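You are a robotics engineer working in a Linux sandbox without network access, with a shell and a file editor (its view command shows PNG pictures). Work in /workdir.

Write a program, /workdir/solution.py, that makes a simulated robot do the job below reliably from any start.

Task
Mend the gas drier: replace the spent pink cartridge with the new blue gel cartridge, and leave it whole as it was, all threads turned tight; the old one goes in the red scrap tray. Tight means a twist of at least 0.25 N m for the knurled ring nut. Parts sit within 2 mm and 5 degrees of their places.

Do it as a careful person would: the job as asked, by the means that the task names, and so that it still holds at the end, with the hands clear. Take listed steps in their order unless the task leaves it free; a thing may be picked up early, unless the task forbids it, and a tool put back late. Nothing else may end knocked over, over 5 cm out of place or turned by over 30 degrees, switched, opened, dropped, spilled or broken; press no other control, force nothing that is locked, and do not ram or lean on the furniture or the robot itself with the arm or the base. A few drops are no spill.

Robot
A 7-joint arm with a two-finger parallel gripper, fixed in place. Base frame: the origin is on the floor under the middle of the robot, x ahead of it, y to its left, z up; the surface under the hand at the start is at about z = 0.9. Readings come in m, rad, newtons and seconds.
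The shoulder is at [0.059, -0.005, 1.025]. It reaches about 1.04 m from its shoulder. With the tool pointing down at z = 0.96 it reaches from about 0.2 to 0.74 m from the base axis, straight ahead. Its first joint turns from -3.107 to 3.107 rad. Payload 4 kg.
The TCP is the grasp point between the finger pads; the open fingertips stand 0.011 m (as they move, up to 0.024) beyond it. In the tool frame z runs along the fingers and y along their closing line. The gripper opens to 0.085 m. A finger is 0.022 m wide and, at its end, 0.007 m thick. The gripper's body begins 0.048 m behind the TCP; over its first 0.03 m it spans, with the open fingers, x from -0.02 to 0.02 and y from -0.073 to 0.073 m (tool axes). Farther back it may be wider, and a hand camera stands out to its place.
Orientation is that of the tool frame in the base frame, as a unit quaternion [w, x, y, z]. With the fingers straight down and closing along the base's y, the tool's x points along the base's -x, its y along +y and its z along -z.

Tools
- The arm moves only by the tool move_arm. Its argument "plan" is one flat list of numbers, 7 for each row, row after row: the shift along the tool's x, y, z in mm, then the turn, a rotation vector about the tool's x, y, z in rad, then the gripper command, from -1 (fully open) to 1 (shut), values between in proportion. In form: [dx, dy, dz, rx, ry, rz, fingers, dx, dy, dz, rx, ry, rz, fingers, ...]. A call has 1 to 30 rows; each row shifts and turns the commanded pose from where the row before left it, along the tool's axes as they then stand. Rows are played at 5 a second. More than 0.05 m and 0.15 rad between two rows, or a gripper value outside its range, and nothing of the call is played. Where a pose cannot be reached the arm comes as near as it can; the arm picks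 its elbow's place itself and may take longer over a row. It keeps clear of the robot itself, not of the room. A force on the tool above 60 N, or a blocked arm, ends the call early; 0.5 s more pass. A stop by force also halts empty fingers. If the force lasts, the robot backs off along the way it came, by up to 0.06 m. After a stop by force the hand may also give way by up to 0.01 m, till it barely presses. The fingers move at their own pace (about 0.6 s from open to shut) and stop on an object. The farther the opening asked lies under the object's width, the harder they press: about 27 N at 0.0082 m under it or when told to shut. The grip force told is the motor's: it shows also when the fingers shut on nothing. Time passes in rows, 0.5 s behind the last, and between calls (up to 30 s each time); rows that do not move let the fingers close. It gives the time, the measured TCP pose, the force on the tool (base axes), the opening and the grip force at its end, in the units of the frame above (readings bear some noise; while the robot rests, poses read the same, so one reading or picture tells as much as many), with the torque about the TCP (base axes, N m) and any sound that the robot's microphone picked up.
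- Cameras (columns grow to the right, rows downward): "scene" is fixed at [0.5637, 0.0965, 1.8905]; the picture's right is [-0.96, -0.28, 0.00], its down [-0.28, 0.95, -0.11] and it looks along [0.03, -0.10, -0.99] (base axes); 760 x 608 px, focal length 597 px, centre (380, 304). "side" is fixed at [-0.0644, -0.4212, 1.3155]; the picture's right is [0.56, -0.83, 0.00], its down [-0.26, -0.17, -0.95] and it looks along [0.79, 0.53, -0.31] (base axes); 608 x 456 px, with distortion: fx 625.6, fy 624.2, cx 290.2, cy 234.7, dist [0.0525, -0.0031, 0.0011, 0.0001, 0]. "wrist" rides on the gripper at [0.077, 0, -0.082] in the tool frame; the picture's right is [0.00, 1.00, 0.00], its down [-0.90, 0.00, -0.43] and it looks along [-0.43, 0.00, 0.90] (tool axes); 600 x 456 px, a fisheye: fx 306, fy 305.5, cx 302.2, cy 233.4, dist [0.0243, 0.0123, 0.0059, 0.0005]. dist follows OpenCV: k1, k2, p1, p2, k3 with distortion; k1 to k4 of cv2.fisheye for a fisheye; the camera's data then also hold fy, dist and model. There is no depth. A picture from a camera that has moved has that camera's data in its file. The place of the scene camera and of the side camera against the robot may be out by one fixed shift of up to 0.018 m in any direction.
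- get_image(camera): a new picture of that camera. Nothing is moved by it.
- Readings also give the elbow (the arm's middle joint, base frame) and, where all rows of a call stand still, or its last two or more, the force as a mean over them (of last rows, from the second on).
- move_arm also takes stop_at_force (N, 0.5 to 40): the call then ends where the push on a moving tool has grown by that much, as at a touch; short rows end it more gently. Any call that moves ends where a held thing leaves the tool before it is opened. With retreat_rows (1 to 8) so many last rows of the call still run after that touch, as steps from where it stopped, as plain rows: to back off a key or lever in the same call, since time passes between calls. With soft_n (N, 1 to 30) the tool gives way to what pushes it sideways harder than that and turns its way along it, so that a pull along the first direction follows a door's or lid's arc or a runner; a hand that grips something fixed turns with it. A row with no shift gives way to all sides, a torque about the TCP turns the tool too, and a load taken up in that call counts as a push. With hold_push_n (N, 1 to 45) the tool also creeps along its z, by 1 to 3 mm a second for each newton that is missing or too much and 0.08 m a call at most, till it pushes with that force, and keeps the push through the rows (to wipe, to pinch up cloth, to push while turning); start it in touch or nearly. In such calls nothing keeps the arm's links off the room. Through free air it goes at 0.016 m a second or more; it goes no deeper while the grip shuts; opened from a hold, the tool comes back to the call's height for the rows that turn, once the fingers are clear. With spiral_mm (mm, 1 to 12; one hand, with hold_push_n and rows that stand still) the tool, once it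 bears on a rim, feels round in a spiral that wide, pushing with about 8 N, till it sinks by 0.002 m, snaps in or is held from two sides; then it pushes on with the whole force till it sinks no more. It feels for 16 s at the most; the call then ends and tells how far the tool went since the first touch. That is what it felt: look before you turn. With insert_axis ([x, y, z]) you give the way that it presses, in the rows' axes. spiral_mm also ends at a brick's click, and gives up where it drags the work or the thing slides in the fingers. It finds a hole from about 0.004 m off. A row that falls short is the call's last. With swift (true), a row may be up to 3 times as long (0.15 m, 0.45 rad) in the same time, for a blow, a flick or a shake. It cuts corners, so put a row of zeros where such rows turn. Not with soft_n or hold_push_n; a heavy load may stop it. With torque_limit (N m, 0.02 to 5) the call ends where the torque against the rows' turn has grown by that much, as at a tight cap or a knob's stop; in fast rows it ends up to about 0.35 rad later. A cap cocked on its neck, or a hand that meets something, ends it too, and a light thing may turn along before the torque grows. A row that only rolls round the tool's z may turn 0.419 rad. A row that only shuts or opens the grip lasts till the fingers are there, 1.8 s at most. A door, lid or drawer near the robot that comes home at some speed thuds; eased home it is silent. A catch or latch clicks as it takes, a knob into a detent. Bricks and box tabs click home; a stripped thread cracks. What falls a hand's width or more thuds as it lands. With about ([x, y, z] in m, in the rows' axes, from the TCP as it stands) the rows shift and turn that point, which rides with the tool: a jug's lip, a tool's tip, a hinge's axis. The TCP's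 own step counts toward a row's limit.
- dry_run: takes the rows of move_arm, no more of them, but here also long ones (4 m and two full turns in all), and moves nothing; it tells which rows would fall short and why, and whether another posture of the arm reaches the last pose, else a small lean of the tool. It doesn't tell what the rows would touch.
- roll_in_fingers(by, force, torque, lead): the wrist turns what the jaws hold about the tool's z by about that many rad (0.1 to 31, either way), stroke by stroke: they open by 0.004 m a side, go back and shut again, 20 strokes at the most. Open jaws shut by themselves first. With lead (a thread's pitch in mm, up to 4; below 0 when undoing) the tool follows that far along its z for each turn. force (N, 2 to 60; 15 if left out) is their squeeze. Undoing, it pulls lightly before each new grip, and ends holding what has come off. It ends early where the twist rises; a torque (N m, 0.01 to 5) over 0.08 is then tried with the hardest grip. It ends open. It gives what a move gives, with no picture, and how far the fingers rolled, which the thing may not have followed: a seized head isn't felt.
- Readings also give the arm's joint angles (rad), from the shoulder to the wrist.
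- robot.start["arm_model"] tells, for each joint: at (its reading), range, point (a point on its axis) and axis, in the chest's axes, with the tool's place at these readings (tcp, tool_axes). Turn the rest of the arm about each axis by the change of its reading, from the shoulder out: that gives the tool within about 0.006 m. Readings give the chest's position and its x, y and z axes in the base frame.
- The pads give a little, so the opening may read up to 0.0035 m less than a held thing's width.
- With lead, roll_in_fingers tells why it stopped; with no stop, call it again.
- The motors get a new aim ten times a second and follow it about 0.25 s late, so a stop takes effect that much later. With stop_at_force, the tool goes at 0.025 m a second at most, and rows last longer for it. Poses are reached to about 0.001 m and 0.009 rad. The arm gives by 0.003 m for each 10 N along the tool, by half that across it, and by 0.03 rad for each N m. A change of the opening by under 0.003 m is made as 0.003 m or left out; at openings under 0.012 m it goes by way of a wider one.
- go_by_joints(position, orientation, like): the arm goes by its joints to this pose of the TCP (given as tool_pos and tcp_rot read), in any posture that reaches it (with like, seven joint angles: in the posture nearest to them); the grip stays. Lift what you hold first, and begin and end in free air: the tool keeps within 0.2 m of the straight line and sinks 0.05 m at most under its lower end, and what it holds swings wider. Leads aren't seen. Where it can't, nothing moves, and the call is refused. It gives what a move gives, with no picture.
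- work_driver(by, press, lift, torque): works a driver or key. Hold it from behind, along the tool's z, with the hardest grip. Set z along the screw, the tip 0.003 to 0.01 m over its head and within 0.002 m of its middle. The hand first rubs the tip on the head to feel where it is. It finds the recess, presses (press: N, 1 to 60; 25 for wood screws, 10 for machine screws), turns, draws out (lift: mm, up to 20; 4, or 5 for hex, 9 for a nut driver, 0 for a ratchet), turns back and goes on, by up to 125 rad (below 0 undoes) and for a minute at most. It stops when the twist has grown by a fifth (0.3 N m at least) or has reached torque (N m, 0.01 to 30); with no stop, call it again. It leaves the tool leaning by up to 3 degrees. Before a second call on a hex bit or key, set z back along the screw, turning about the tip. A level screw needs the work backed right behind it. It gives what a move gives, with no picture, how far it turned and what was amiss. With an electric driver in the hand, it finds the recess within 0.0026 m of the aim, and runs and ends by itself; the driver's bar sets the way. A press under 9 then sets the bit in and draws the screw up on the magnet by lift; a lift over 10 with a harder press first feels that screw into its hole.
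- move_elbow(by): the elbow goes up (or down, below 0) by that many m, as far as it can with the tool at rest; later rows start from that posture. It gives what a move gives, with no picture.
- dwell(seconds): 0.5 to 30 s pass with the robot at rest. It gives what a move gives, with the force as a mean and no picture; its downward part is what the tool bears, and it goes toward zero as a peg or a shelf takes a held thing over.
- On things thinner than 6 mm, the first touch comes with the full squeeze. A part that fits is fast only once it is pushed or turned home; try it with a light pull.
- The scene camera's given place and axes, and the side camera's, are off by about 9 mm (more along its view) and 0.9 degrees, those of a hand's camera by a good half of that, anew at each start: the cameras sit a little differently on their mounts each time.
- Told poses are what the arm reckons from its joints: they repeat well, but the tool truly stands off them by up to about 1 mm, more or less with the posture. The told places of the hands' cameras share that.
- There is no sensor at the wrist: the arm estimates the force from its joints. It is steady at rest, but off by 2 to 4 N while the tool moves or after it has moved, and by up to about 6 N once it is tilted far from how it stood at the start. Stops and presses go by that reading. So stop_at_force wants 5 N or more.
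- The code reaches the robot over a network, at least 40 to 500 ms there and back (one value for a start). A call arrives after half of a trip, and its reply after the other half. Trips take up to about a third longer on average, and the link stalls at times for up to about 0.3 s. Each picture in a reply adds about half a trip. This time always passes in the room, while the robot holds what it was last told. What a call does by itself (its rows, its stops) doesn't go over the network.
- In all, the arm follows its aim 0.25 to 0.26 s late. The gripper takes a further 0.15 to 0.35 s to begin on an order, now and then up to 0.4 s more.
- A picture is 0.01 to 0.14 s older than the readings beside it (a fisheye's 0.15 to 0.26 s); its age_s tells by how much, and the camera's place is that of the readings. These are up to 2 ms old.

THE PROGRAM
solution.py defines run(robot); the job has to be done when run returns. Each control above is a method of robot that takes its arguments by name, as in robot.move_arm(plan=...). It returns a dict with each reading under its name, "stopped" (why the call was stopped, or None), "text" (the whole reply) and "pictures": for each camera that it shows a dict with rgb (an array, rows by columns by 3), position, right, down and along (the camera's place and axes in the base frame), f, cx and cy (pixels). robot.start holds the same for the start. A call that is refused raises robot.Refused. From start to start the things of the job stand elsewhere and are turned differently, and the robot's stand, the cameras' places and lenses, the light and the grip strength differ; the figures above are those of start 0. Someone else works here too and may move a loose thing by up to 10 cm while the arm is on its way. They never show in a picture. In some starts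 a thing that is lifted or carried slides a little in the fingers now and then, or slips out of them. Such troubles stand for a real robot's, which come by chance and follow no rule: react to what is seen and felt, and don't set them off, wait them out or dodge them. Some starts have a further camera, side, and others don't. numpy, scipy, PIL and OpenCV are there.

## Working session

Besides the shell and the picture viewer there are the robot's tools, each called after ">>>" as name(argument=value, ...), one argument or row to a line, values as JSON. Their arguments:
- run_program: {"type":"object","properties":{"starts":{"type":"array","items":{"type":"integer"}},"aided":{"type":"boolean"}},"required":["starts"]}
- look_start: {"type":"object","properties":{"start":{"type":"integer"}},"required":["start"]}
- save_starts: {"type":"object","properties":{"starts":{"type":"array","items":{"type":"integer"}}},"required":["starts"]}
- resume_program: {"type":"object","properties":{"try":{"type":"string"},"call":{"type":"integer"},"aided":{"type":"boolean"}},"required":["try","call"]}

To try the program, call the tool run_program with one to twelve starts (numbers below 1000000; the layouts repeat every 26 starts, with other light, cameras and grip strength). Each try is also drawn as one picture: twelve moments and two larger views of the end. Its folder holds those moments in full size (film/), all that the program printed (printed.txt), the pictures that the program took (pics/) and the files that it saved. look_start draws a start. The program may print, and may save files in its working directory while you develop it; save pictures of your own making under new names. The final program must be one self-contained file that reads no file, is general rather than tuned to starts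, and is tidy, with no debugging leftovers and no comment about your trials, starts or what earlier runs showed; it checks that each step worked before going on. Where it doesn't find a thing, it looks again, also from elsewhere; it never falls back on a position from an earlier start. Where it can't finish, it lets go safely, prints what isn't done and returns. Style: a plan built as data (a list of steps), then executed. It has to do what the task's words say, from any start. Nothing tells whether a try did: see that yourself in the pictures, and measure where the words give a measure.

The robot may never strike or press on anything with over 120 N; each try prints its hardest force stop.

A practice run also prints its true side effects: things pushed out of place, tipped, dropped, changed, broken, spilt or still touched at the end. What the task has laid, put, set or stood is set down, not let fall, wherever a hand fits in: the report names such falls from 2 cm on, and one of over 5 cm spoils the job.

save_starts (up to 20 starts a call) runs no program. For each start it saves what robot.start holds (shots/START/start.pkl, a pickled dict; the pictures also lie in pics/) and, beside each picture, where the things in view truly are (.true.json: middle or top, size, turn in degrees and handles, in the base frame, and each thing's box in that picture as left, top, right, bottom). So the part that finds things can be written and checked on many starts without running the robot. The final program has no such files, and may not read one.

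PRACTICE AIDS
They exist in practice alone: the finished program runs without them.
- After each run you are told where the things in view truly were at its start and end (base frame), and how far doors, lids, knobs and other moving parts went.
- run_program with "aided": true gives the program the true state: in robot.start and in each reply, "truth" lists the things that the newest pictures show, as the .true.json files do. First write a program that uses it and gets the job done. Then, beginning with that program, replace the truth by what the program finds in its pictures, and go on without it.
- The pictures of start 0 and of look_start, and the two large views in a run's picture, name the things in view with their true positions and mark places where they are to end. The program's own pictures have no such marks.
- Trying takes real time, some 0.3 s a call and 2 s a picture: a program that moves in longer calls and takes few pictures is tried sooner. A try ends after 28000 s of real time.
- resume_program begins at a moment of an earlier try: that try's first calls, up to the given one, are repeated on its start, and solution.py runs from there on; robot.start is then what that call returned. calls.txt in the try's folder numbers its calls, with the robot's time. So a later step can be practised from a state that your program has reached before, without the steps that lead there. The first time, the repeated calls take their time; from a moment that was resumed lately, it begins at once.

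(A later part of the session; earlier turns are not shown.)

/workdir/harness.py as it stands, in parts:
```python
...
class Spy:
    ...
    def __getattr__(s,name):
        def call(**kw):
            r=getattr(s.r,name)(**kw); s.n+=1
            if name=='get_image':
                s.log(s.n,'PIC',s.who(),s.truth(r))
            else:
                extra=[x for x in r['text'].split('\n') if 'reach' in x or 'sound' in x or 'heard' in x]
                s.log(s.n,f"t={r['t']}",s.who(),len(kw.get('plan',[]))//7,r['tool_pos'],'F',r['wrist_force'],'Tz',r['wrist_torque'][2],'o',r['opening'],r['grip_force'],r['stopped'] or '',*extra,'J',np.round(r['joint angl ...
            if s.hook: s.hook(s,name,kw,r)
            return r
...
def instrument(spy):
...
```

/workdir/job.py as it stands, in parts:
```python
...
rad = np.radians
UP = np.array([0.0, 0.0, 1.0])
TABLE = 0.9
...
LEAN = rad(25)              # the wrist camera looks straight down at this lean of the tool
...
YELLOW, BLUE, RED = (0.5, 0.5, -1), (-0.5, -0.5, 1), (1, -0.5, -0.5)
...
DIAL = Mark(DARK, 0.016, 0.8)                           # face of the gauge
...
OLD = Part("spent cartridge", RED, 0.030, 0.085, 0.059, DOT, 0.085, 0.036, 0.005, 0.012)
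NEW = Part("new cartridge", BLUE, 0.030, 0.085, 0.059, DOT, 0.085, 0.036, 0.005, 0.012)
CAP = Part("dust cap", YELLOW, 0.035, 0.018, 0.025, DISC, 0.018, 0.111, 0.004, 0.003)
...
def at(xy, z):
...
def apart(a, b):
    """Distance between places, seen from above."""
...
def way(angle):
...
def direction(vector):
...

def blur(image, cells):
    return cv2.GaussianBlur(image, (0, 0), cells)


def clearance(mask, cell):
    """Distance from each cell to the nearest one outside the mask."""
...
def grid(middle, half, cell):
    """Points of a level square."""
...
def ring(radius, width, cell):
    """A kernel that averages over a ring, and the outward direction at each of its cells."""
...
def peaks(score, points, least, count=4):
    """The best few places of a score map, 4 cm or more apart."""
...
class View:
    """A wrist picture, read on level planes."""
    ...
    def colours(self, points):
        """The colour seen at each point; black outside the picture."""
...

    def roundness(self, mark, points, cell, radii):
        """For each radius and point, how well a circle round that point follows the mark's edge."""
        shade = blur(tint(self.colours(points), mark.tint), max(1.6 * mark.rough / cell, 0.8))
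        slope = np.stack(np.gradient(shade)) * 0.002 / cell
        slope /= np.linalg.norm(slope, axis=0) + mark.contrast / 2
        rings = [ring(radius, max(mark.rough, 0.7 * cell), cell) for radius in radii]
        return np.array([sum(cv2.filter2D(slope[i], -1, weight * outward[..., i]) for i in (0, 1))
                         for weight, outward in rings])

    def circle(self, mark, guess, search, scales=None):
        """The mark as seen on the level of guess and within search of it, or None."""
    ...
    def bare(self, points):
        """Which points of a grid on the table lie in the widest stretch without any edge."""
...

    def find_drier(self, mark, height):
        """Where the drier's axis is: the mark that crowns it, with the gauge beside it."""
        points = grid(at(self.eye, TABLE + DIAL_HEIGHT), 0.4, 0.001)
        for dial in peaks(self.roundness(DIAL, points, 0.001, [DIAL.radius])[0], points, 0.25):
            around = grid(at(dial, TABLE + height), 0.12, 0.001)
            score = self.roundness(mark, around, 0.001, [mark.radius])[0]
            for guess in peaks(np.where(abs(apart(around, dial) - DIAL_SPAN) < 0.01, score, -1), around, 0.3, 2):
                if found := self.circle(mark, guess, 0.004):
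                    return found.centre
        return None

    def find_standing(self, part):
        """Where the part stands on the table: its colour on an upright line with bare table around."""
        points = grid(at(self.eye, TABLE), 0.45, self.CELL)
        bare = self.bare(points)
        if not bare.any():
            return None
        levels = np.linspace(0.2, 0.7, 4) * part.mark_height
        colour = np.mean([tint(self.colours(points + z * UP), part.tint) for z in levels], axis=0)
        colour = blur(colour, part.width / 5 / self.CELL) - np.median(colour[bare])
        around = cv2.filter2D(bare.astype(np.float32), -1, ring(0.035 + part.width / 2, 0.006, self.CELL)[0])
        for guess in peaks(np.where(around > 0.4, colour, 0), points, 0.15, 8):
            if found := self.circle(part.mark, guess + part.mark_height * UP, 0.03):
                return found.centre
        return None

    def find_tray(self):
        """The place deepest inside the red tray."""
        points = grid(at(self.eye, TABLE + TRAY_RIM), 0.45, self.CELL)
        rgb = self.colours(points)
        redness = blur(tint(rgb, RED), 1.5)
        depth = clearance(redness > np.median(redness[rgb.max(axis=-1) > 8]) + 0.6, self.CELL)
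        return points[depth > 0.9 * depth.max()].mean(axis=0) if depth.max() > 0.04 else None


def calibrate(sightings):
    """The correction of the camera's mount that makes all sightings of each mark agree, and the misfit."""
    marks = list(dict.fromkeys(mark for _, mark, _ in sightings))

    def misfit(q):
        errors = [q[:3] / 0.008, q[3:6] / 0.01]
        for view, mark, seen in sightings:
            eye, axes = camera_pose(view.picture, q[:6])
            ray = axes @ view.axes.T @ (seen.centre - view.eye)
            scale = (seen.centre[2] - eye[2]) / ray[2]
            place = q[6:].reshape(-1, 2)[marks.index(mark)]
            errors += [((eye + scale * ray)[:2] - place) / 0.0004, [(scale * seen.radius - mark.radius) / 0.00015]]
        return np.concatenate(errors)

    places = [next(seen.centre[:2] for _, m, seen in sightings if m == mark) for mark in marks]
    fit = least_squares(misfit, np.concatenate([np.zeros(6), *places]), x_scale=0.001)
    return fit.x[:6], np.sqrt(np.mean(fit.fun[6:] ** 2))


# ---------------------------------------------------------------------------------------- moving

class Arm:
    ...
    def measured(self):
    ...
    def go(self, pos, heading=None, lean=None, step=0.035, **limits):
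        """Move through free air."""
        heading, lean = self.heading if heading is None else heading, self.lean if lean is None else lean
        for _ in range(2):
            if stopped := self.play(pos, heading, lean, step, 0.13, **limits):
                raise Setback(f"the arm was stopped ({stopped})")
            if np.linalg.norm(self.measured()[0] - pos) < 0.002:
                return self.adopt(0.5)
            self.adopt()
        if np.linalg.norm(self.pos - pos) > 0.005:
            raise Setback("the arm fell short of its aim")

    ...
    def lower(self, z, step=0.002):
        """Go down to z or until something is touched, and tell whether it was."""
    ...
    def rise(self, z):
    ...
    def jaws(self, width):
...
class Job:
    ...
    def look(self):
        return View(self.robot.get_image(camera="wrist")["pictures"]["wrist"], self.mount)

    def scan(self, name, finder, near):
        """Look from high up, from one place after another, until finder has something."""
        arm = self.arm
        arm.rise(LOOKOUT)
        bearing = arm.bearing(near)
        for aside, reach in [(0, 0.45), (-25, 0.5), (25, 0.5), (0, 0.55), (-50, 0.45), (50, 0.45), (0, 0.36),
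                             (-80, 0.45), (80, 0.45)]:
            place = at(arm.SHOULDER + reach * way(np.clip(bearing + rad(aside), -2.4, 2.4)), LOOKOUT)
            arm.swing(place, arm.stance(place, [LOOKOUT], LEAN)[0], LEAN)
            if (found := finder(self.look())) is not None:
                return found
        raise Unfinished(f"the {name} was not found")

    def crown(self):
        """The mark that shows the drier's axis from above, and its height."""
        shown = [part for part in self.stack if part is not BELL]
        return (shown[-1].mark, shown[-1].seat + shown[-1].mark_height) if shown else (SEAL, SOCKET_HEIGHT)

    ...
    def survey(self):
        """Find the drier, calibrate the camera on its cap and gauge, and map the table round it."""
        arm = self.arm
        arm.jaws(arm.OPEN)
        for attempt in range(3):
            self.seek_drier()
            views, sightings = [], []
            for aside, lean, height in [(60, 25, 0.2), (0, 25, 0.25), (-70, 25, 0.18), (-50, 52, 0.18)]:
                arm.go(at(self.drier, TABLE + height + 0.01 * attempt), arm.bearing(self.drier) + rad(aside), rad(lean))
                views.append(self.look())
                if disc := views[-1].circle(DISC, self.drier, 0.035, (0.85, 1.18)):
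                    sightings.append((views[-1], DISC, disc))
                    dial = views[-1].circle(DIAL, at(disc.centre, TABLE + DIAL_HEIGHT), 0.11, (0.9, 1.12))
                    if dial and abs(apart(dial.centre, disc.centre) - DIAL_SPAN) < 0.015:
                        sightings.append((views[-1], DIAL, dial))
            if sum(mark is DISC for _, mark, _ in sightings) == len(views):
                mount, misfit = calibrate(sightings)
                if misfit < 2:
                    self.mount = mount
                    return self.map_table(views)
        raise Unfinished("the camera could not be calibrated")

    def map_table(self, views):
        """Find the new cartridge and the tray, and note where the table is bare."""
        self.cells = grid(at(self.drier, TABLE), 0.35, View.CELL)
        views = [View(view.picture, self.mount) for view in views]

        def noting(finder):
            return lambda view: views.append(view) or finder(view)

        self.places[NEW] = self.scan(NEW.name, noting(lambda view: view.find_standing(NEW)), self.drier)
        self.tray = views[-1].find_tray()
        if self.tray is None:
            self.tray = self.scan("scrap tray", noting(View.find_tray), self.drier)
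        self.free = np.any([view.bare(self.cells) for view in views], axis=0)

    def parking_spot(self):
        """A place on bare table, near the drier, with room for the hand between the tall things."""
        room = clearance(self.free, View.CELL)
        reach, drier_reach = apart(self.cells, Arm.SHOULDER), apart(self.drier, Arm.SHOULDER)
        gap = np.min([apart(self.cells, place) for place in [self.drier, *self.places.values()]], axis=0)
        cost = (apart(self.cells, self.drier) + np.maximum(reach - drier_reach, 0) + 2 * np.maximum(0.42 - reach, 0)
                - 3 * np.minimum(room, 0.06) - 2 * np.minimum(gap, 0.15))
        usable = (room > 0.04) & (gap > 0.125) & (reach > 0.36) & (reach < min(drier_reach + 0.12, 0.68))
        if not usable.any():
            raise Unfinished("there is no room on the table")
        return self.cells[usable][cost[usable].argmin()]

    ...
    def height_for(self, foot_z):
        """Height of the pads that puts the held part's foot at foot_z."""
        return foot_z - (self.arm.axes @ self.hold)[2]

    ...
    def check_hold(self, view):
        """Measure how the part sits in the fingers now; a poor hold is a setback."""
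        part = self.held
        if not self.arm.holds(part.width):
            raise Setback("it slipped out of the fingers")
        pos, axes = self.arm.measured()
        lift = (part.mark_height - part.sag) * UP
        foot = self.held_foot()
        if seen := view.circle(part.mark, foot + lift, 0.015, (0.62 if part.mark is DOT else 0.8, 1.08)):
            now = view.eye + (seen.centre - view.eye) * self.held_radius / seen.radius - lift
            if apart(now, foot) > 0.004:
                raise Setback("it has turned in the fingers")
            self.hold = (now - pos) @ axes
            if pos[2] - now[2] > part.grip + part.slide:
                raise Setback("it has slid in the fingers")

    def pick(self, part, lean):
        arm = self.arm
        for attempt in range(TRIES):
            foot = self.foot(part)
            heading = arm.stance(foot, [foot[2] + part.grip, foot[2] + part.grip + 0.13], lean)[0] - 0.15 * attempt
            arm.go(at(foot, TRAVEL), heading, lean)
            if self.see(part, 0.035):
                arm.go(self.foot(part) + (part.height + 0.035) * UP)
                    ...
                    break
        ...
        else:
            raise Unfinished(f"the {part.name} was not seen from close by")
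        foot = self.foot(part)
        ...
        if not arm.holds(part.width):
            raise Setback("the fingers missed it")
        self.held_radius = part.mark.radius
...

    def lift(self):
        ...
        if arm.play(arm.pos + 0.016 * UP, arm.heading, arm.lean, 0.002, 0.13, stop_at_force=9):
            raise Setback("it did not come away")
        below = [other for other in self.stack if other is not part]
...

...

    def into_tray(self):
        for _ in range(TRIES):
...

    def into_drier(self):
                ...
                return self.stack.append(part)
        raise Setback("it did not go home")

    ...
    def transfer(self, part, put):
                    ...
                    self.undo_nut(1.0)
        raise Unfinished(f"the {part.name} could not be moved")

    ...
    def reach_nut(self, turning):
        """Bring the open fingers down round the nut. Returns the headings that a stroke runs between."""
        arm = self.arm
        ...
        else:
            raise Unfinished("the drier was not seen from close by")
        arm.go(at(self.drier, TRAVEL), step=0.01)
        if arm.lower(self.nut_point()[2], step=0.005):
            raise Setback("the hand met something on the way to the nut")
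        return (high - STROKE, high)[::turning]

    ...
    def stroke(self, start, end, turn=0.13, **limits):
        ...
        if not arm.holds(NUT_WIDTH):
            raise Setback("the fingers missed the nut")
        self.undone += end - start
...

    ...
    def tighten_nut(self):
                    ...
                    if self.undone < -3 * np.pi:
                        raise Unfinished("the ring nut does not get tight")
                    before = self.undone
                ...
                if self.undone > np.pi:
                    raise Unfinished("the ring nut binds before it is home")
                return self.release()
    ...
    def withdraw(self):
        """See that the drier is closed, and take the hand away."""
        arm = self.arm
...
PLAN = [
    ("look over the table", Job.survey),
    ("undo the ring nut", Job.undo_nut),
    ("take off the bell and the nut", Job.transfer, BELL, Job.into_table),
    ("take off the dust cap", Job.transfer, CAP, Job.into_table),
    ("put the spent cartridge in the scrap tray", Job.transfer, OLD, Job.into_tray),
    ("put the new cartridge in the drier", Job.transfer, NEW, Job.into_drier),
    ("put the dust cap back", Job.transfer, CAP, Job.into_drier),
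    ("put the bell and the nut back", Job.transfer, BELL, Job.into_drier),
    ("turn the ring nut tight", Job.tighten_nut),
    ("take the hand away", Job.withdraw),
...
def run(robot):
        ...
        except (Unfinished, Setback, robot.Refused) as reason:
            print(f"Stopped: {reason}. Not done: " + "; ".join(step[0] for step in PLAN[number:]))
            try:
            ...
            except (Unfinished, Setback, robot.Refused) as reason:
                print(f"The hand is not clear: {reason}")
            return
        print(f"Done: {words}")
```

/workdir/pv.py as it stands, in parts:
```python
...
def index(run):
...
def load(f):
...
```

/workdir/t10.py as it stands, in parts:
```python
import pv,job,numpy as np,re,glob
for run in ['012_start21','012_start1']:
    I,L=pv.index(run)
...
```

>>> run_program(
  starts=[0,16,17,113,114],
  aided=true,
)

```text
start 0: the program ran to its end; ended at 375 s after 194 calls; force stops 0; side effects: gd spent was dropped, not set down; picture: runs/016_start0/film.png
truly, at the start (base frame, m): gas drier base middle [0.588, 0.004, 0.926], turned -90.0 degrees; blue gel cartridge middle [0.553, -0.29, 0.942], turned -1.0 degrees; dust cap middle [0.588, -0.016, 1.02], turned -90.0 degrees; guard bell middle [0.588, -0.016, 0.993], turned -90.0 degrees; knurled ring nut middle [0.588, -0.016, 0.948], turned -90.0 degrees; spent pink cartridge middle [0.588, -0.016, 0.978], turned -90.0 degrees; scrap top [0.658, 0.242, 0.904], turned -108.0 degrees
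truly, at the end (base frame, m): gas drier base middle [0.589, 0.004, 0.926], turned -89.0 degrees; blue gel cartridge middle [0.519, -0.224, 0.915], turned -100.0 degrees; dust cap middle [0.561, 0.216, 0.909], turned -63.0 degrees; guard bell middle [0.488, -0.143, 0.945], turned -105.0 degrees; knurled ring nut middle [0.489, -0.144, 0.912], turned 7.0 degrees; spent pink cartridge middle [0.581, 0.167, 0.915], turned 68.0 degrees; scrap top [0.658, 0.243, 0.904], turned -108.0 degrees; leaflet middle [0.916, -0.036, 1.033], turned -99.0 degrees
bell ((0.488, -0.143, 0.945), -105.0, 0) from [ 0.46  -0.128  0.9  ]
cap ((0.556, 0.2, 0.909), -68.0, 0) from [0.49  0.172 0.9  ]
pink ((0.581, 0.167, 0.915), 68.0, 90) from [0.622 0.111 0.977]
blue ((0.519, -0.224, 0.915), -100.0, 90) from [ 0.564 -0.208  0.306]

start 16: the program ran to its end; ended at 394 s after 203 calls; force stops 0; side effects: gd spent was dropped, not set down; picture: runs/016_start16/film.png
truly, at the start (base frame, m): gas drier base middle [0.671, -0.162, 0.926], turned -80.0 degrees; blue gel cartridge middle [0.477, -0.125, 0.942], turned -73.0 degrees; dust cap middle [0.674, -0.181, 1.02], turned -80.0 degrees; guard bell middle [0.674, -0.181, 0.993], turned -80.0 degrees; knurled ring nut middle [0.674, -0.181, 0.948], turned -80.0 degrees; spent pink cartridge middle [0.674, -0.181, 0.978], turned -80.0 degrees; scrap top [0.56, 0.096, 0.904], turned -63.0 degrees; red scrap tray middle [0.56, 0.096, 0.917], turned -63.0 degrees
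truly, at the end (base frame, m): gas drier base middle [0.671, -0.161, 0.926], turned -80.0 degrees; blue gel cartridge middle [0.553, -0.145, 0.942], turned -47.0 degrees; dust cap middle [0.79, 0.098, 0.909], turned -15.0 degrees; guard bell middle [0.581, -0.28, 0.945], turned -92.0 degrees; knurled ring nut middle [0.58, -0.28, 0.912], turned 21.0 degrees; spent pink cartridge middle [0.548, -0.026, 0.915], turned -108.0 degrees; scrap top [0.56, 0.096, 0.904], turned -63.0 degrees; red scrap tray middle [0.56, 0.096, 0.917], turned -63.0 degrees; leaflet middle [0.907, -0.261, 1.033], turned -79.0 degrees
bell ((0.581, -0.28, 0.945), -92.0, 0) from [ 0.547 -0.26   0.9  ]
cap ((0.79, 0.098, 0.909), -15.0, 180) from [0.723 0.018 0.9  ]
pink ((0.548, -0.026, 0.915), -108.0, 90) from [ 0.616 -0.044  0.977]
blue ((0.553, -0.145, 0.942), -47.0, 0) from [ 0.536 -0.141  0.306]

start 17: the program ran to its end; ended at 373 s after 190 calls; force stops 0; side effects: gd spent was dropped, not set down; picture: runs/016_start17/film.png
truly, at the start (base frame, m): gas drier base middle [0.598, -0.111, 0.926], turned -95.0 degrees; blue gel cartridge middle [0.5, -0.279, 0.942], turned -34.0 degrees; dust cap middle [0.596, -0.131, 1.02], turned -95.0 degrees; guard bell middle [0.596, -0.131, 0.993], turned -95.0 degrees; knurled ring nut middle [0.596, -0.131, 0.948], turned -95.0 degrees; spent pink cartridge middle [0.596, -0.131, 0.978], turned -95.0 degrees; scrap top [0.77, 0.137, 0.904], turned -110.0 degrees
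truly, at the end (base frame, m): gas drier base middle [0.599, -0.111, 0.926], turned -95.0 degrees; blue gel cartridge middle [0.592, -0.26, 0.915], turned 69.0 degrees; dust cap middle [0.582, 0.009, 0.909], turned -120.0 degrees; guard bell middle [0.486, -0.162, 0.945], turned -97.0 degrees; knurled ring nut middle [0.486, -0.162, 0.912], turned 15.0 degrees; spent pink cartridge middle [0.776, -0.006, 0.915], turned -95.0 degrees; scrap top [0.77, 0.137, 0.904], turned -110.0 degrees; leaflet middle [0.892, -0.229, 1.033], turned -99.0 degrees
bell ((0.486, -0.162, 0.945), -97.0, 0) from [ 0.45  -0.138  0.9  ]
cap ((0.582, 0.009, 0.909), -120.0, 180) from [0.48 0.01 0.9 ]
pink ((0.776, -0.006, 0.915), -95.0, 90) from [ 0.683 -0.     0.977]
blue ((0.592, -0.26, 0.915), 69.0, 90) from [ 0.529 -0.235  0.306]

start 113: the program ran to its end; ended at 416 s after 187 calls; force stops 0; side effects: gd spent is still touched; picture: runs/016_start113/film.png
truly, at the start (base frame, m): gas drier base middle [0.534, -0.109, 0.926], turned -87.0 degrees; blue gel cartridge middle [0.567, -0.312, 0.942], turned 130.0 degrees; dust cap middle [0.535, -0.129, 1.02], turned -87.0 degrees; guard bell middle [0.535, -0.129, 0.993], turned -87.0 degrees; knurled ring nut middle [0.535, -0.129, 0.948], turned -87.0 degrees; spent pink cartridge middle [0.535, -0.129, 0.978], turned -87.0 degrees; scrap top [0.57, 0.136, 0.904], turned -65.0 degrees; red scrap tray middle [0.57, 0.136, 0.917], turned -65.0 degrees
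truly, at the end (base frame, m): gas drier base middle [0.534, -0.108, 0.926], turned -87.0 degrees; blue gel cartridge middle [0.567, -0.312, 0.942], turned 130.0 degrees; dust cap middle [0.51, 0.092, 0.917], turned -78.0 degrees; guard bell middle [0.442, -0.265, 0.945], turned -107.0 degrees; knurled ring nut middle [0.441, -0.265, 0.912], turned 5.0 degrees; spent pink cartridge middle [0.495, -0.117, 1.225], turned -94.0 degrees; scrap top [0.57, 0.136, 0.904], turned -65.0 degrees; red scrap tray middle [0.57, 0.136, 0.917], turned -65.0 degrees
bell ((0.442, -0.265, 0.945), -107.0, 0) from [ 0.413 -0.243  0.9  ]
cap ((0.51, 0.092, 0.917), -78.0, 90) from [0.461 0.061 0.9  ]
pink Setback('the arm fell short of its aim')
blue Unfinished('the new cartridge was not seen from close by')

start 114: the program ran to its end; ended at 372 s after 197 calls; force stops 0; side effects: gd spent was dropped, not set down; picture: runs/016_start114/film.png
truly, at the start (base frame, m): gas drier base middle [0.534, -0.191, 0.926], turned -43.0 degrees; blue gel cartridge middle [0.652, -0.346, 0.942], turned 88.0 degrees; dust cap middle [0.548, -0.204, 1.02], turned -43.0 degrees; guard bell middle [0.548, -0.204, 0.993], turned -43.0 degrees; knurled ring nut middle [0.548, -0.204, 0.948], turned -43.0 degrees; spent pink cartridge middle [0.548, -0.204, 0.978], turned -43.0 degrees; scrap top [0.624, 0.082, 0.904], turned -103.0 degrees; red scrap tray middle [0.624, 0.082, 0.917], turned -103.0 degrees
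truly, at the end (base frame, m): gas drier base middle [0.534, -0.191, 0.926], turned -42.0 degrees; blue gel cartridge middle [0.6, -0.286, 0.933], turned 90.0 degrees; dust cap middle [0.563, -0.066, 0.909], turned -19.0 degrees; guard bell middle [0.459, -0.324, 0.945], turned -61.0 degrees; knurled ring nut middle [0.458, -0.324, 0.912], turned 53.0 degrees; spent pink cartridge middle [0.604, -0.065, 0.942], turned -21.0 degrees; scrap top [0.624, 0.082, 0.904], turned -103.0 degrees; leaflet middle [0.865, -0.121, 1.033], turned -84.0 degrees; red scrap tray middle [0.624, 0.082, 0.917], turned -103.0 degrees
bell ((0.459, -0.324, 0.945), -61.0, 0) from [ 0.44  -0.305  0.9  ]
cap ((0.563, -0.066, 0.909), -19.0, 0) from [ 0.48  -0.009  0.9  ]
pink ((0.604, -0.065, 0.942), -21.0, 0) from [ 0.586 -0.062  0.977]
blue ((0.6, -0.286, 0.933), 90.0, 60) from [ 0.622 -0.302  0.306]
```

```bash
cd /workdir; cat > rv.py <<'EOF'
import pickle,glob,sys,cv2,numpy as np,job
NAME={'bell with nut':'guard bell','dust cap':'dust cap','spent cartridge':'spent pink cartridge','new cartridge':'blue gel cartridge'}
def recs(pat='016_*'):
    for d in sorted(glob.glob(f'/workdir/runs/{pat}')):
        for r in pickle.load(open(d+'/rec.pkl','rb')):
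            r['s']=d.split('start')[1]; t=[t for t in r['truth'] if t['name']==NAME[r['part']]]; r['t']=t[0] if t else None; r['view']=job.View(r['pic'],r['mount']); yield r
def crop(r,half=0.07,cell=0.0007):
    im=r['view'].colours(job.grid(np.array(r['t']['centre']),half,cell)); im=(255*np.clip(im/np.percentile(im,99),0,1)**0.7).astype(np.uint8)[:,:,::-1].copy()
    cv2.putText(im,f"{r['s']} t{r['t'].get('tilt',0)} y{r['t']['yaw']:.0f}",(3,12),0,0.4,(0,255,255),1); return im
if __name__=='__main__':
    R=[r for r in recs() if r['tag']=='near' and r['t'] and r['part']!='bell with nut'][::2]
    print(R[1]['t']); ims=[crop(r) for r in R]
    while len(ims)%5: ims.append(ims[0]*0)
    cv2.imwrite('v/m.png',np.vstack([np.hstack(ims[i:i+5]) for i in range(0,len(ims),5)]))
EOF
python rv.py
```

```text
{'name': 'spent pink cartridge', 'centre': [0.581, 0.167, 0.915], 'size': [0.03, 0.03, 0.085], 'yaw': 68.0, 'tilt': 90, 'foot_top_z': [0.898, 0.932]}
```

View /workdir/v/m.png

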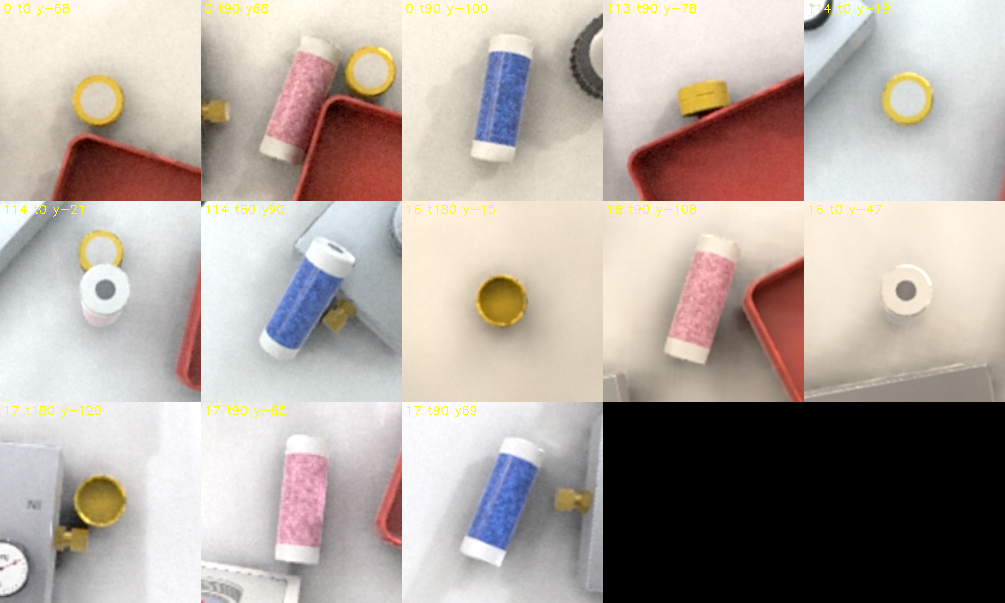

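```bash
cd /workdir; cat > t11.py <<'EOF'
from rv import *
from job import *
np.set_printoptions(precision=2,suppress=True,linewidth=200)
ims=[]
for r in recs():
    v=r['view']; T={t['name']:t for t in r['truth']}
    if r['tag']=='far' and r['part']=='dust cap':
        b=T['gas drier base']; c=np.array(b['centre']); a=rad(b['yaw'])
        d=v.circle(DIAL,at(c,0.946),0.11)
        if d: print('dial in base frame',1e3*np.array([(d.centre-c)@way(a),(d.centre-c)@way(a+np.pi/2)]),b['size'],b.get('foot_top_z'),[ (t['name'],t['size']) for t in r['truth'] if 'scrap' in t['name']])
        x,y=np.mgrid[-130:131,-90:91]*0.001
        im=v.colours(at(c,0.925)+x[...,None]*way(a)+y[...,None]*way(a+np.pi/2)); im=(255*np.clip(im/np.percentile(im,99),0,1)**0.7).astype(np.uint8)[:,:,::-1].copy()
        cv2.rectangle(im,(30,40),(150,220),(0,0,255)); ims.append(im)
    if r['tag']=='near' and r['t'] and r['part']!='bell with nut' and (r['t'].get('tilt',0) or r['part']=='dust cap') and len(ims)>=0:
        c=np.array(r['t']['centre']); rgb=v.colours(grid(c,0.12,0.002)); L=np.log(rgb+6); ref=np.median(L.reshape(-1,3),0)
        pc=np.log(v.colours(grid(c+([0.0148,0,0.009] if r['part']=='dust cap' and not r['t'].get('tilt') else [0,0,0]),0.001 if r['part']=='dust cap' else 0.006,0.001))+6).reshape(-1,3).mean(0)-ref
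        red=(L-ref)[((L-ref)@RED)>0.8]
        print(r['s'],r['part'][:5],r['t'].get('tilt',0),pc,'RED %.2f YEL %.2f'%(pc@RED,pc@YELLOW),'tray',np.median(red,0) if len(red)>300 else '')
cv2.imwrite('v/m.png',np.hstack(ims))
EOF
python t11.py | awk 'NR%2==1 || /dial/'
```

```text
dial in base frame [-62.59  23.3 ] [0.224, 0.12, 0.052] [0.9, 0.952] [('scrap', [0.154, 0.114]), ('red scrap tray', [0.16, 0.12, 0.035])]
0 dust  0 [-0.03 -0.21 -1.26] RED 0.70 YEL 1.14 tray [-0.47 -1.49 -1.64]
0 spent 90 [ 0.1  -0.29 -0.15] RED 0.32 YEL 0.05 tray [-0.37 -1.36 -1.52]
0 new c 90 [-1.19 -0.9  -0.25] RED -0.62 YEL -0.80 tray 
dial in base frame [-62.79  21.38] [0.224, 0.12, 0.052] [0.9, 0.952] [('scrap', [0.154, 0.114]), ('red scrap tray', [0.16, 0.12, 0.035])]
113 dust  90 [ 0.23  0.11 -1.22] RED 0.78 YEL 1.39 tray [-0.24 -1.15 -1.23]
dial in base frame [-64.18  25.15] [0.224, 0.12, 0.052] [0.9, 0.952] [('scrap', [0.154, 0.114]), ('red scrap tray', [0.16, 0.12, 0.035])]
114 dust  0 [-0.03 -0.23 -1.45] RED 0.81 YEL 1.32 tray [-0.45 -1.43 -1.55]
114 new c 60 [-1.1  -0.83 -0.23] RED -0.57 YEL -0.74 tray 
dial in base frame [-61.61  22.45] [0.224, 0.12, 0.052] [0.9, 0.952] [('scrap', [0.154, 0.114]), ('red scrap tray', [0.16, 0.12, 0.035])]
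16 dust  180 [-0.38 -0.62 -1.94] RED 0.90 YEL 1.44 tray 
16 spent 90 [ 0.12 -0.25 -0.1 ] RED 0.29 YEL 0.03 tray [-0.15 -1.02 -1.13]
dial in base frame [-61.89  20.48] [0.224, 0.12, 0.052] [0.9, 0.952] [('scrap', [0.154, 0.114])]
17 dust  180 [-0.32 -0.56 -1.7 ] RED 0.81 YEL 1.26 tray 
17 spent 90 [ 0.15 -0.21 -0.06] RED 0.28 YEL 0.03 tray [-0.41 -1.27 -1.36]
17 new c 90 [-1.13 -0.79 -0.12] RED -0.68 YEL -0.85 tray 
```

View /workdir/v/m.png

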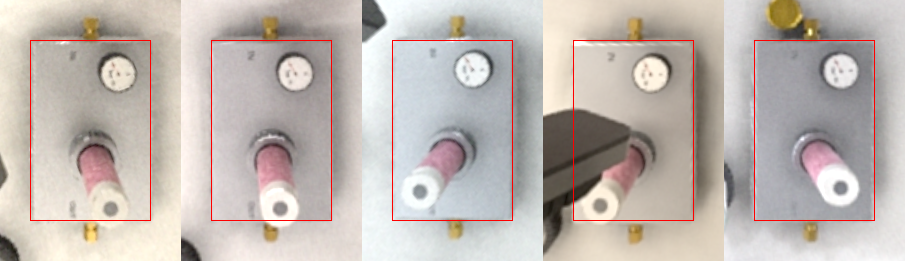

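```bash
cd /workdir; cat > t12.py <<'EOF'
from rv import *
from job import *
from scipy.special import expit
import time
np.set_printoptions(precision=1,suppress=True,linewidth=200)
HUE={'dust cap':(0.2,1.15),'spent cartridge':(0.38,-0.14),'new cartridge':(-0.3,-0.62)}
PART={p.name:p for p in (OLD,NEW,CAP)}
def hue(rgb): return -np.diff(np.log(rgb+6),axis=-1)
def unit(v): return v/np.linalg.norm(v,axis=-1,keepdims=True)
def likeness(self,part,points):
    off=hue(self.colours(points))-np.median(hue(self.rgb[::4,::4]),axis=(0,1))-HUE[part.name]
    return np.clip(1.4-1.6*np.linalg.norm(off,axis=-1)/np.linalg.norm(HUE[part.name]),0,1)
def coloured(part,centre,axis,eyes,rays,soft=0.001):
    radius,half=part.width/2,(0.031 if part is not CAP else 0.009)
    cos=rays@axis; sin=np.sqrt(np.maximum(1-cos**2,1e-6)); offset=eyes-centre
    beside=np.sum(np.cross(rays,axis)*offset,axis=-1)/sin
    along=(offset@axis-cos*np.sum(offset*rays,axis=-1))/sin
    chord=cos*np.sqrt(np.maximum(radius**2-beside**2,0))
    within=expit((radius-abs(beside))/soft)
    if part is not CAP: return within*expit((half*sin-abs(along-chord))/soft)
    top=offset-half*axis; top=top-rays*((top@axis)/np.minimum(cos,-1e-3))[:,None]
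    return within*expit((half*sin+abs(chord)-abs(along))/soft)*expit((np.linalg.norm(top,axis=-1)-part.mark.radius)/soft)
def fit_pose(part,views,guess):
    points=grid(guess,0.07,0.002)
    seen=np.concatenate([likeness(v,part,points).ravel() for v in views])
    eyes=np.repeat([v.eye for v in views],points[...,0].size,axis=0); rays=unit(np.tile(points.reshape(-1,3),(len(views),1))-eyes)
    def misfit(q): return np.append(coloured(part,q[:3],unit(q[3:]),eyes,rays)-seen,np.linalg.norm(q[3:])-1)
    starts=[unit(UP*s+0.05*way(1)) for s in ((1,-1) if part is CAP else (1,))]+[way(a) for a in np.arange(0,(2 if part is CAP else 1)*np.pi,np.pi/4)]
    fits=[least_squares(misfit,[*guess,*a],x_scale=[0.002]*3+[0.1]*3,ftol=1e-3,max_nfev=25) for a in starts]
    q=min(fits,key=lambda f:f.cost).x; model=coloured(part,q[:3],unit(q[3:]),eyes,rays)
    return q[:3],unit(q[3:]),model@seen/(model@model)
def blobs(v,part):
    points=grid(at(v.eye,TABLE+0.02),0.45,0.002)
    return list(peaks(blur(likeness(v,part,points),0.008/0.002),points,0.2,6)),points
R=[r for r in recs() if r['part']!='bell with nut']
for i in range(0,len(R),3):
    far,a,b=R[i:i+3]; part=PART[a['part']]; c=np.array(a['t']['centre'])
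    B,pts=blobs(far['view'],part); sc=blur(likeness(far['view'],part,pts),4)
    print(a['s'],part.name[:5],'t',a['t'].get('tilt',0),'y',a['t']['yaw'],'blobs',[(int(1e3*apart(p,c)),round(float(sc[apart(pts,p)<1e-4][0]),2)) for p in B],end=' ')
    g=min(B,key=lambda p:apart(p,c)); t=time.time(); ce,ax,fill=fit_pose(part,[a['view'],b['view']],g)
    print('err',(ce-c)*1e3,'tilt %.0f dir %.0f fill %.2f %.1fs'%(np.degrees(np.arccos(ax[2])),np.degrees(direction(ax)),fill,time.time()-t))
EOF
python t12.py
```

```text
0 dust  t 0 y -68.0 blobs [(469, 0.39), (101, 0.37), (302, 0.29), (11, 0.28)] err [ 0.8 -1.6  0.6] tilt 8 dir 55 fill 1.03 3.4s
0 spent t 90 y 68.0 blobs [(12, 0.94), (28, 0.54), (307, 0.2)] err [-1.1 -0.9 -4.4] tilt 98 dir -25 fill 0.93 0.8s
0 new c t 90 y -100.0 blobs [(1, 0.92), (452, 0.4), (507, 0.26)] err [ 0.3  0.2 -4.3] tilt 89 dir -10 fill 1.00 0.7s
113 dust  t 90 y -78.0 blobs [(1, 0.78), (100, 0.38), (306, 0.23)] err [-1.3  0.2 -1.1] tilt 96 dir 13 fill 1.04 2.2s
114 dust  t 0 y -19.0 blobs [(15, 0.32), (324, 0.3), (116, 0.28), (196, 0.27)] err [ -52.1   49.6 -367.6] tilt 84 dir 90 fill 0.60 3.6s
114 spent t 0 y -21.0 blobs [] Traceback (most recent call last):
  File "/workdir/t12.py", line 40, in <module>
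    g=min(B,key=lambda p:apart(p,c)); t=time.time(); ce,ax,fill=fit_pose(part,[a['view'],b['view']],g)
ValueError: min() iterable argument is empty
```

```bash
cd /workdir; cat > solution.py <<'EOF'
import sys; sys.path.insert(0,'/workdir')
from harness import *
from job import *
def run(robot):
    spy=Spy(robot); instrument(spy); j=Job(spy); arm=j.arm; arm.fingers=-1
    c=np.array([0.592,-0.26,0.915]); u=way(rad(-21))
    arm.go(at(c-0.17*u,1.04),rad(-21),rad(45)); j.look()
    arm.go(at(c,1.075),rad(-21),LEAN)
    arm.go(at(c+0.1*u,1.0),rad(-21),rad(0)); j.look()
    arm.rise(1.08)
    arm.go(at([0.57,-0.06],1.08),0,rad(0)); arm.jaws(0); arm.lower(0.93); print('plate',arm.measured()[0])
    arm.rise(1.08); arm.go(at([0.45,-0.02],1.08)); arm.lower(0.90,0.002); print('table',arm.measured()[0]); arm.rise(1.0)
EOF
```

```text
(no output)
```

>>> resume_program(
  try="016_start17",
  call=190,
  aided=true,
)

```text
start 17: the program crashed; ended at 382 s after 5 calls; force stops 0; side effects: gd spent was dropped, not set down; picture: runs/017_start17/film.png
truly, at the start (base frame, m): gas drier base middle [0.598, -0.111, 0.926], turned -95.0 degrees; blue gel cartridge middle [0.5, -0.279, 0.942], turned -34.0 degrees; dust cap middle [0.596, -0.131, 1.02], turned -95.0 degrees; guard bell middle [0.596, -0.131, 0.993], turned -95.0 degrees; knurled ring nut middle [0.596, -0.131, 0.948], turned -95.0 degrees; spent pink cartridge middle [0.596, -0.131, 0.978], turned -95.0 degrees; scrap top [0.77, 0.137, 0.904], turned -110.0 degrees
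truly, at the end (base frame, m): gas drier base middle [0.599, -0.111, 0.926], turned -95.0 degrees; blue gel cartridge middle [0.592, -0.26, 0.915], turned 69.0 degrees; dust cap middle [0.582, 0.009, 0.909], turned -120.0 degrees; guard bell middle [0.486, -0.162, 0.945], turned -97.0 degrees; knurled ring nut middle [0.486, -0.162, 0.912], turned 15.0 degrees; spent pink cartridge middle [0.776, -0.006, 0.915], turned -95.0 degrees; scrap top [0.77, 0.137, 0.904], turned -110.0 degrees; leaflet middle [0.892, -0.229, 1.033], turned -99.0 degrees
Traceback (most recent call last):
  File "solution.py", line 9, in run
    arm.go(at(c+0.1*u,1.0),rad(-21),rad(0)); j.look()
    ~~~~~~^^^^^^^^^^^^^^^^^^^^^^^^^^^^^^^^^
  File "/workdir/job.py", line 363, in go
    raise Setback("the arm fell short of its aim")
job.Setback: the arm fell short of its aim
```

```bash
cd /workdir; grep PIC runs/017_start17/log.txt | cut -c1-20; python pv.py 2 1 100,60,500,400 017_start17:$(grep PIC runs/017_start17/log.txt | cut -d' ' -f1 | paste -sd,)
```

```text
2 PIC  
```

View /workdir/v/m.png

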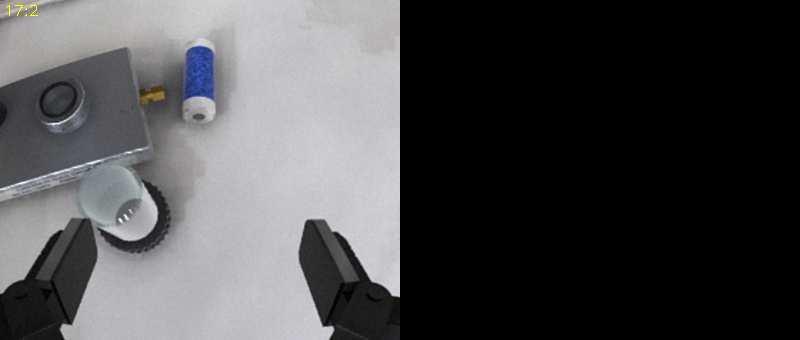

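```bash
cd /workdir; sed -i 's/    arm.go(at(c-0.17\*u.*//; s/arm.go(at(c+0.1\*u,1.0),rad(-21),rad(0))/arm.go(at(c+0.1*u,1.0),rad(-21),rad(28))/' solution.py
```

```text
(no output)
```

>>> resume_program(
  try="016_start17",
  call=190,
  aided=true,
)

```text
start 17: the program ran to its end; ended at 425 s after 15 calls; force stops 0; side effects: gd spent was dropped, not set down; picture: runs/018_start17/film.png
truly, at the start (base frame, m): gas drier base middle [0.598, -0.111, 0.926], turned -95.0 degrees; blue gel cartridge middle [0.5, -0.279, 0.942], turned -34.0 degrees; dust cap middle [0.596, -0.131, 1.02], turned -95.0 degrees; guard bell middle [0.596, -0.131, 0.993], turned -95.0 degrees; knurled ring nut middle [0.596, -0.131, 0.948], turned -95.0 degrees; spent pink cartridge middle [0.596, -0.131, 0.978], turned -95.0 degrees; scrap top [0.77, 0.137, 0.904], turned -110.0 degrees
truly, at the end (base frame, m): gas drier base middle [0.599, -0.111, 0.926], turned -95.0 degrees; blue gel cartridge middle [0.592, -0.26, 0.915], turned 69.0 degrees; dust cap middle [0.582, 0.009, 0.909], turned -120.0 degrees; guard bell middle [0.486, -0.162, 0.945], turned -97.0 degrees; knurled ring nut middle [0.486, -0.162, 0.912], turned 15.0 degrees; spent pink cartridge middle [0.776, -0.006, 0.915], turned -95.0 degrees; scrap top [0.77, 0.137, 0.904], turned -110.0 degrees; red scrap tray middle [0.77, 0.137, 0.917], turned -110.0 degrees
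plate [ 0.5697 -0.0604  0.9488]
table [ 0.4493 -0.0204  0.919 ]
```

```bash
cd /workdir; python pv.py 1 1.5 150,200,450,456 018_start17:$(grep PIC runs/018_start17/log.txt | cut -d' ' -f1 | paste -sd,)
```

```text
(no output)
```

View /workdir/v/m.png

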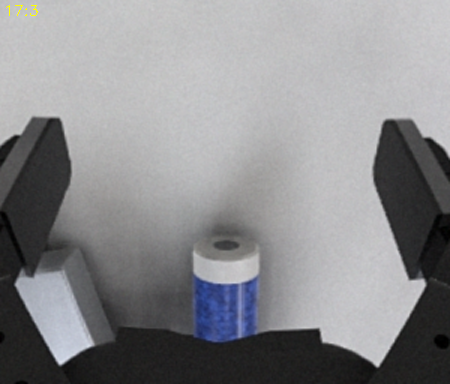

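```bash
cd /workdir; cp job.py job_v2.py; cat > head.py <<'EOF'
"""Mend the gas drier: swap its spent cartridge for the new one and close it tight again.

Everything is measured with the wrist camera, which is first calibrated on the drier. The ring nut
is turned from the side in short strokes, and it comes off and goes on together with the guard bell.
A part that has been moved is looked for, and one that has fallen over is stood up again.
Lengths are in metres, angles in radians; heights of things are counted from the table.
"""
from collections import namedtuple
from dataclasses import dataclass
from itertools import product

import cv2
import numpy as np
from scipy.optimize import least_squares
from scipy.spatial.transform import Rotation
from scipy.special import expit

rad = np.radians
UP = np.array([0.0, 0.0, 1.0])
QUARTER = np.pi / 2
TABLE = 0.9
TRAVEL = TABLE + 0.175      # the empty hand clears the drier with its pads at this height
LOOKOUT = TABLE + 0.35      # and from here the camera overlooks the table
LEAN = rad(25)              # the wrist camera looks straight down at this lean of the tool
TOUCH = 6.0                 # force that counts as a touch
TRIES = 7

# Tints, as weights of red, green and blue.
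LIGHT, DARK = (0.4, 0.4, 0.2), (-0.4, -0.4, -0.2)
YELLOW, RED = (0.5, 0.5, -1), (1, -0.5, -0.5)


@dataclass(frozen=True)
class Mark:
    """A level circle on a thing, seen as an edge at which a tint rises outward."""
    tint: tuple
    radius: float
    contrast: float
    rough: float = 0.0005       # how far its edge may stray from a circle
    spread: float = 0.08        # by what share its radius may seem off
    arc: float = np.pi          # it shows this far to either side of the point nearest the camera
    thickness: float = 0.0      # set where the edge is the outline of a cylinder


DISC = Mark(YELLOW, 0.012, 0.15)                                # grey middle of the dust cap
DOT = Mark(LIGHT, 0.006, 0.15)                                  # port on either end of a cartridge
DIAL = Mark(DARK, 0.016, 0.8)                                   # face of the gauge
SEAL = Mark(LIGHT, 0.018, 0.5)                                  # O-ring of the empty socket
KNURL = Mark(LIGHT, 0.0293, 0.5, 0.001, 0.01, rad(56), 0.024)   # outline of the ring nut


@dataclass(frozen=True)
class Part:
    """A round part. Its heights are counted from its foot."""
    name: str
    hue: tuple                  # its colour against the table's: log of red to green and of green to blue
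    width: float
    height: float
    band: float                 # length of its coloured middle
    grip: float                 # where the middle of the pads takes it
    mark: Mark
    mark_height: float
    seat: float                 # height of its foot in the drier
    leeway: float               # how well the height of its foot is known in the hand
    slide: float                # how far it may slide in the fingers and still go in straight
    sag: float = 0.0            # how far its loose nut drops when it is lifted

    @property
    def reversible(self):
        return self.mark is DOT


CARTRIDGE = dict(width=0.030, height=0.085, band=0.061, grip=0.059, mark=DOT, mark_height=0.085,
                 seat=0.036, leeway=0.005, slide=0.012)
OLD = Part("spent cartridge", hue=(0.38, -0.14), **CARTRIDGE)
NEW = Part("new cartridge", hue=(-0.3, -0.62), **CARTRIDGE)
CAP = Part("dust cap", hue=(0.2, 1.15), width=0.035, height=0.018, band=0.018, grip=0.025, mark=DISC,
           mark_height=0.018, seat=0.111, leeway=0.004, slide=0.003)
BELL = Part("bell with nut", hue=None, width=0.042, height=0.090, band=0.0, grip=0.064, mark=KNURL,
            mark_height=0.024, seat=0.048, leeway=0.018, slide=0.018, sag=0.012)

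# The drier, in its own axes: the origin is on the cartridge's axis, and x runs along its plate.
PLATE_HEIGHT, SOCKET_HEIGHT, DIAL_HEIGHT = 0.030, 0.050, 0.046
GAUGE = np.array([-0.080, 0.022])
TRAY_SIZE, TRAY_FLOOR, TRAY_RIM = (0.16, 0.12), 0.004, 0.034
NUT_WIDTH, NUT_GRIP, NUT_LEAN = 0.058, 0.054, rad(52)
NUT_TOP = 0.066             # of the nut that rests loose on its thread
PITCH, THREAD_TURNS, STROKE = 0.002, 3.0, rad(60)
TIGHT = 0.5                 # twist to be reached: twice what is asked, as the reading is coarse

# What the hand has to keep clear of, as upright posts: x, y, radius and height.
DRIER_POSTS = np.array(
    [(x, y, 0.006, PLATE_HEIGHT) for x in np.linspace(-0.105, 0.065, 18) for y in np.linspace(-0.055, 0.055, 12)]
    + [(x, 0, 0.008, 0.025) for x in (-0.125, -0.115, 0.075, 0.085)]
    + [(*GAUGE, 0.019, DIAL_HEIGHT), (0, 0, 0.024, SOCKET_HEIGHT)])
TRAY_POSTS = np.array([(0.078 * x, 0.058 * y, 0.003, TRAY_RIM) for along in np.linspace(-1, 1, 25)
                       for x, y in [(along, -1), (along, 1), (-1, along), (1, along)]])

Circle = namedtuple("Circle", "centre radius")
Layout = namedtuple("Layout", "middle turn")        # of a thing that lies flat
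Lie = namedtuple("Lie", "centre axis")              # of a part in any position; the axis points to its top
Grip = namedtuple("Grip", "pos heading lean final_lean final_tilt")


class Setback(Exception):
    """An attempt went wrong and may be repeated."""


class Unfinished(Exception):
    """A step cannot be done."""


def at(xy, z):
    return np.array([xy[0], xy[1], z], float)


def apart(a, b):
    """Distance between places, seen from above."""
    return np.linalg.norm(np.asarray(a)[..., :2] - np.asarray(b)[..., :2], axis=-1)


def unit(vectors):
    return vectors / np.linalg.norm(vectors, axis=-1, keepdims=True)


def way(angle):
    return np.array([np.cos(angle), np.sin(angle), 0.0])


def direction(vector):
    return np.arctan2(vector[1], vector[0])


def wrap(angle):
    return (angle + np.pi) % (2 * np.pi) - np.pi


def attitude(heading, lean):
    """Tool axes with the camera towards heading and the fingers leaning that way from straight down."""
    return Rotation.from_euler("ZYX", [heading, -lean, np.pi]).as_matrix()


# ---------------------------------------------------------------------------------------- seeing

def tint(rgb, weights):
    return (np.log(rgb + 6) @ weights).astype(np.float32)


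def hue(rgb):
    return -np.diff(np.log(rgb + 6), axis=-1)


EOF
python - <<'EOF'
s=open('job_v2.py').read()
see=s[s.index('def blur(image'):s.index('    def find_drier(self')]
cal=s[s.index('def calibrate(sightings)'):s.index('# ---------------------------------------------------------------------------------------- moving')]
see=see.replace('''    def roundness(self''','''    def likeness(self, part, points):
        """How much the colour at each point is the part's, from 0 to 1; the bell shows by its dark nut."""
        rgb, table = self.colours(points), np.median(self.rgb[::4, ::4], axis=(0, 1))
        if part.hue is None:
            return np.clip(tint(rgb, DARK) - tint(table, DARK) - 0.3, 0, 1) * (rgb.max(axis=-1) > 0)
        off = np.linalg.norm(hue(rgb) - hue(table) - part.hue, axis=-1) / np.linalg.norm(part.hue)
        return np.clip(1.4 - 1.6 * off, 0, 1).astype(np.float32)

    def roundness(self''')
finders='''    def find_drier(self, mark, height):
        """How the drier stands: the mark that crowns its axis, with the gauge beside it."""
        points = grid(at(self.eye, TABLE + DIAL_HEIGHT), 0.4, 0.001)
        for dial in peaks(self.roundness(DIAL, points, 0.001, [DIAL.radius])[0], points, 0.25):
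            around = grid(at(dial, TABLE + height), 0.12, 0.001)
            score = self.roundness(mark, around, 0.001, [mark.radius])[0]
            beside = abs(apart(around, dial) - np.linalg.norm(GAUGE)) < 0.01
            for guess in peaks(np.where(beside, score, -1), around, 0.3, 2):
                if found := self.circle(mark, guess, 0.004):
                    return Layout(found.centre, direction(dial - found.centre) - direction(GAUGE))
        return None

    def find_tray(self):
        """How the tray stands: an oblong of its size that is red from the table up to its rim."""
        points = grid(at(self.eye, TABLE), 0.45, self.CELL)
        redness = np.minimum(*(blur(tint(self.colours(points + z * UP), RED), 1) for z in (0, TRAY_RIM)))
        red = redness > np.median(tint(self.rgb[::4, ::4], RED)) + 0.6
        depth = clearance(red, self.CELL)
        if depth.max() < 0.02:
            return None
        _, labels = cv2.connectedComponents((depth > 0.005).astype(np.uint8))
        middle, size, turn = cv2.minAreaRect(points[labels == labels.flat[depth.argmax()], :2].astype(np.float32))
        if np.abs(np.sort(size)[::-1] + 0.011 - TRAY_SIZE).max() > 0.02:
            return None
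        return Layout(at(middle, TABLE + TRAY_FLOOR), rad(turn) + QUARTER * (size[0] < size[1]))

    def find_standing(self, part):
        """The foot of the part if it stands on the table: its colour on an upright line, its mark on top."""
        points = grid(at(self.eye, TABLE), 0.45, self.CELL)
        levels = np.linspace(0.2, 0.7, 4) * part.mark_height
        colour = np.mean([self.likeness(part, points + z * UP) for z in levels], axis=0)
        around = cv2.filter2D(self.bare(points).astype(np.float32), -1,
                              ring(0.035 + part.width / 2, 0.006, self.CELL)[0])
        for guess in peaks(blur(colour, part.width / 5 / self.CELL) * (around > 0.3), points, 0.12, 8):
            if found := self.circle(part.mark, guess + part.mark_height * UP, 0.03):
                return at(found.centre, TABLE)
        return None

    def find_patches(self, part, near):
        """Patches of the part's colour; the clearest and the nearest to a place come first."""
        points = grid(at(self.eye, TABLE + 0.02), 0.45, self.CELL)
        colour = blur(self.likeness(part, points), 0.008 / self.CELL)
        return peaks(np.where(colour > 0.18, colour - 3 * apart(points, near), -9), points, -2, 6)


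def coloured(part, lie, eyes, rays):
    """How much of the part's colour each ray meets, from 0 to 1, with soft edges."""
    radius, half, offset = part.width / 2, part.band / 2, eyes - lie.centre
    cos = rays @ lie.axis
    sin = np.sqrt(np.maximum(1 - cos ** 2, 1e-6))
    beside = np.sum(np.cross(rays, lie.axis) * offset, axis=-1) / sin
    along = (offset @ lie.axis - cos * np.sum(offset * rays, axis=-1)) / sin
    chord = cos * np.sqrt(np.maximum(radius ** 2 - beside ** 2, 0))
    if part.band < part.height:     # pale ends: only the side is coloured
        margins = [radius - abs(beside), half * sin - abs(along - chord)]
    else:                           # coloured all over, but for the mark on its top
        top = offset - half * lie.axis
        top -= rays * (top @ lie.axis / np.minimum(cos, -1e-3))[:, None]
        margins = [radius - abs(beside), half * sin + abs(chord) - abs(along),
                   np.linalg.norm(top, axis=-1) - part.mark.radius]
    return expit(np.array(margins) / 0.001).prod(axis=0)


def fit_lie(part, views, guess):
    """How the part lies near guess, by its coloured outline in several views; None if it is not there."""
    cell = 0.002
    points = np.array([grid(at(guess, TABLE + z), 0.04, cell) for z in (0.012, 0.025, 0.04, 0.055)])
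    colour = np.array([blur(np.mean([view.likeness(part, level) for view in views], axis=0), 0.01 / cell)
                       for level in points])
    start = points[np.unravel_index(colour.argmax(), colour.shape)]
    points = grid(start, part.band / 2 + 0.03, cell)
    seen = np.concatenate([view.likeness(part, points).ravel() for view in views])
    eyes = np.repeat([view.eye for view in views], len(seen) // len(views), axis=0)
    rays = unit(np.tile(points.reshape(-1, 3), (len(views), 1)) - eyes)

    def misfit(q):
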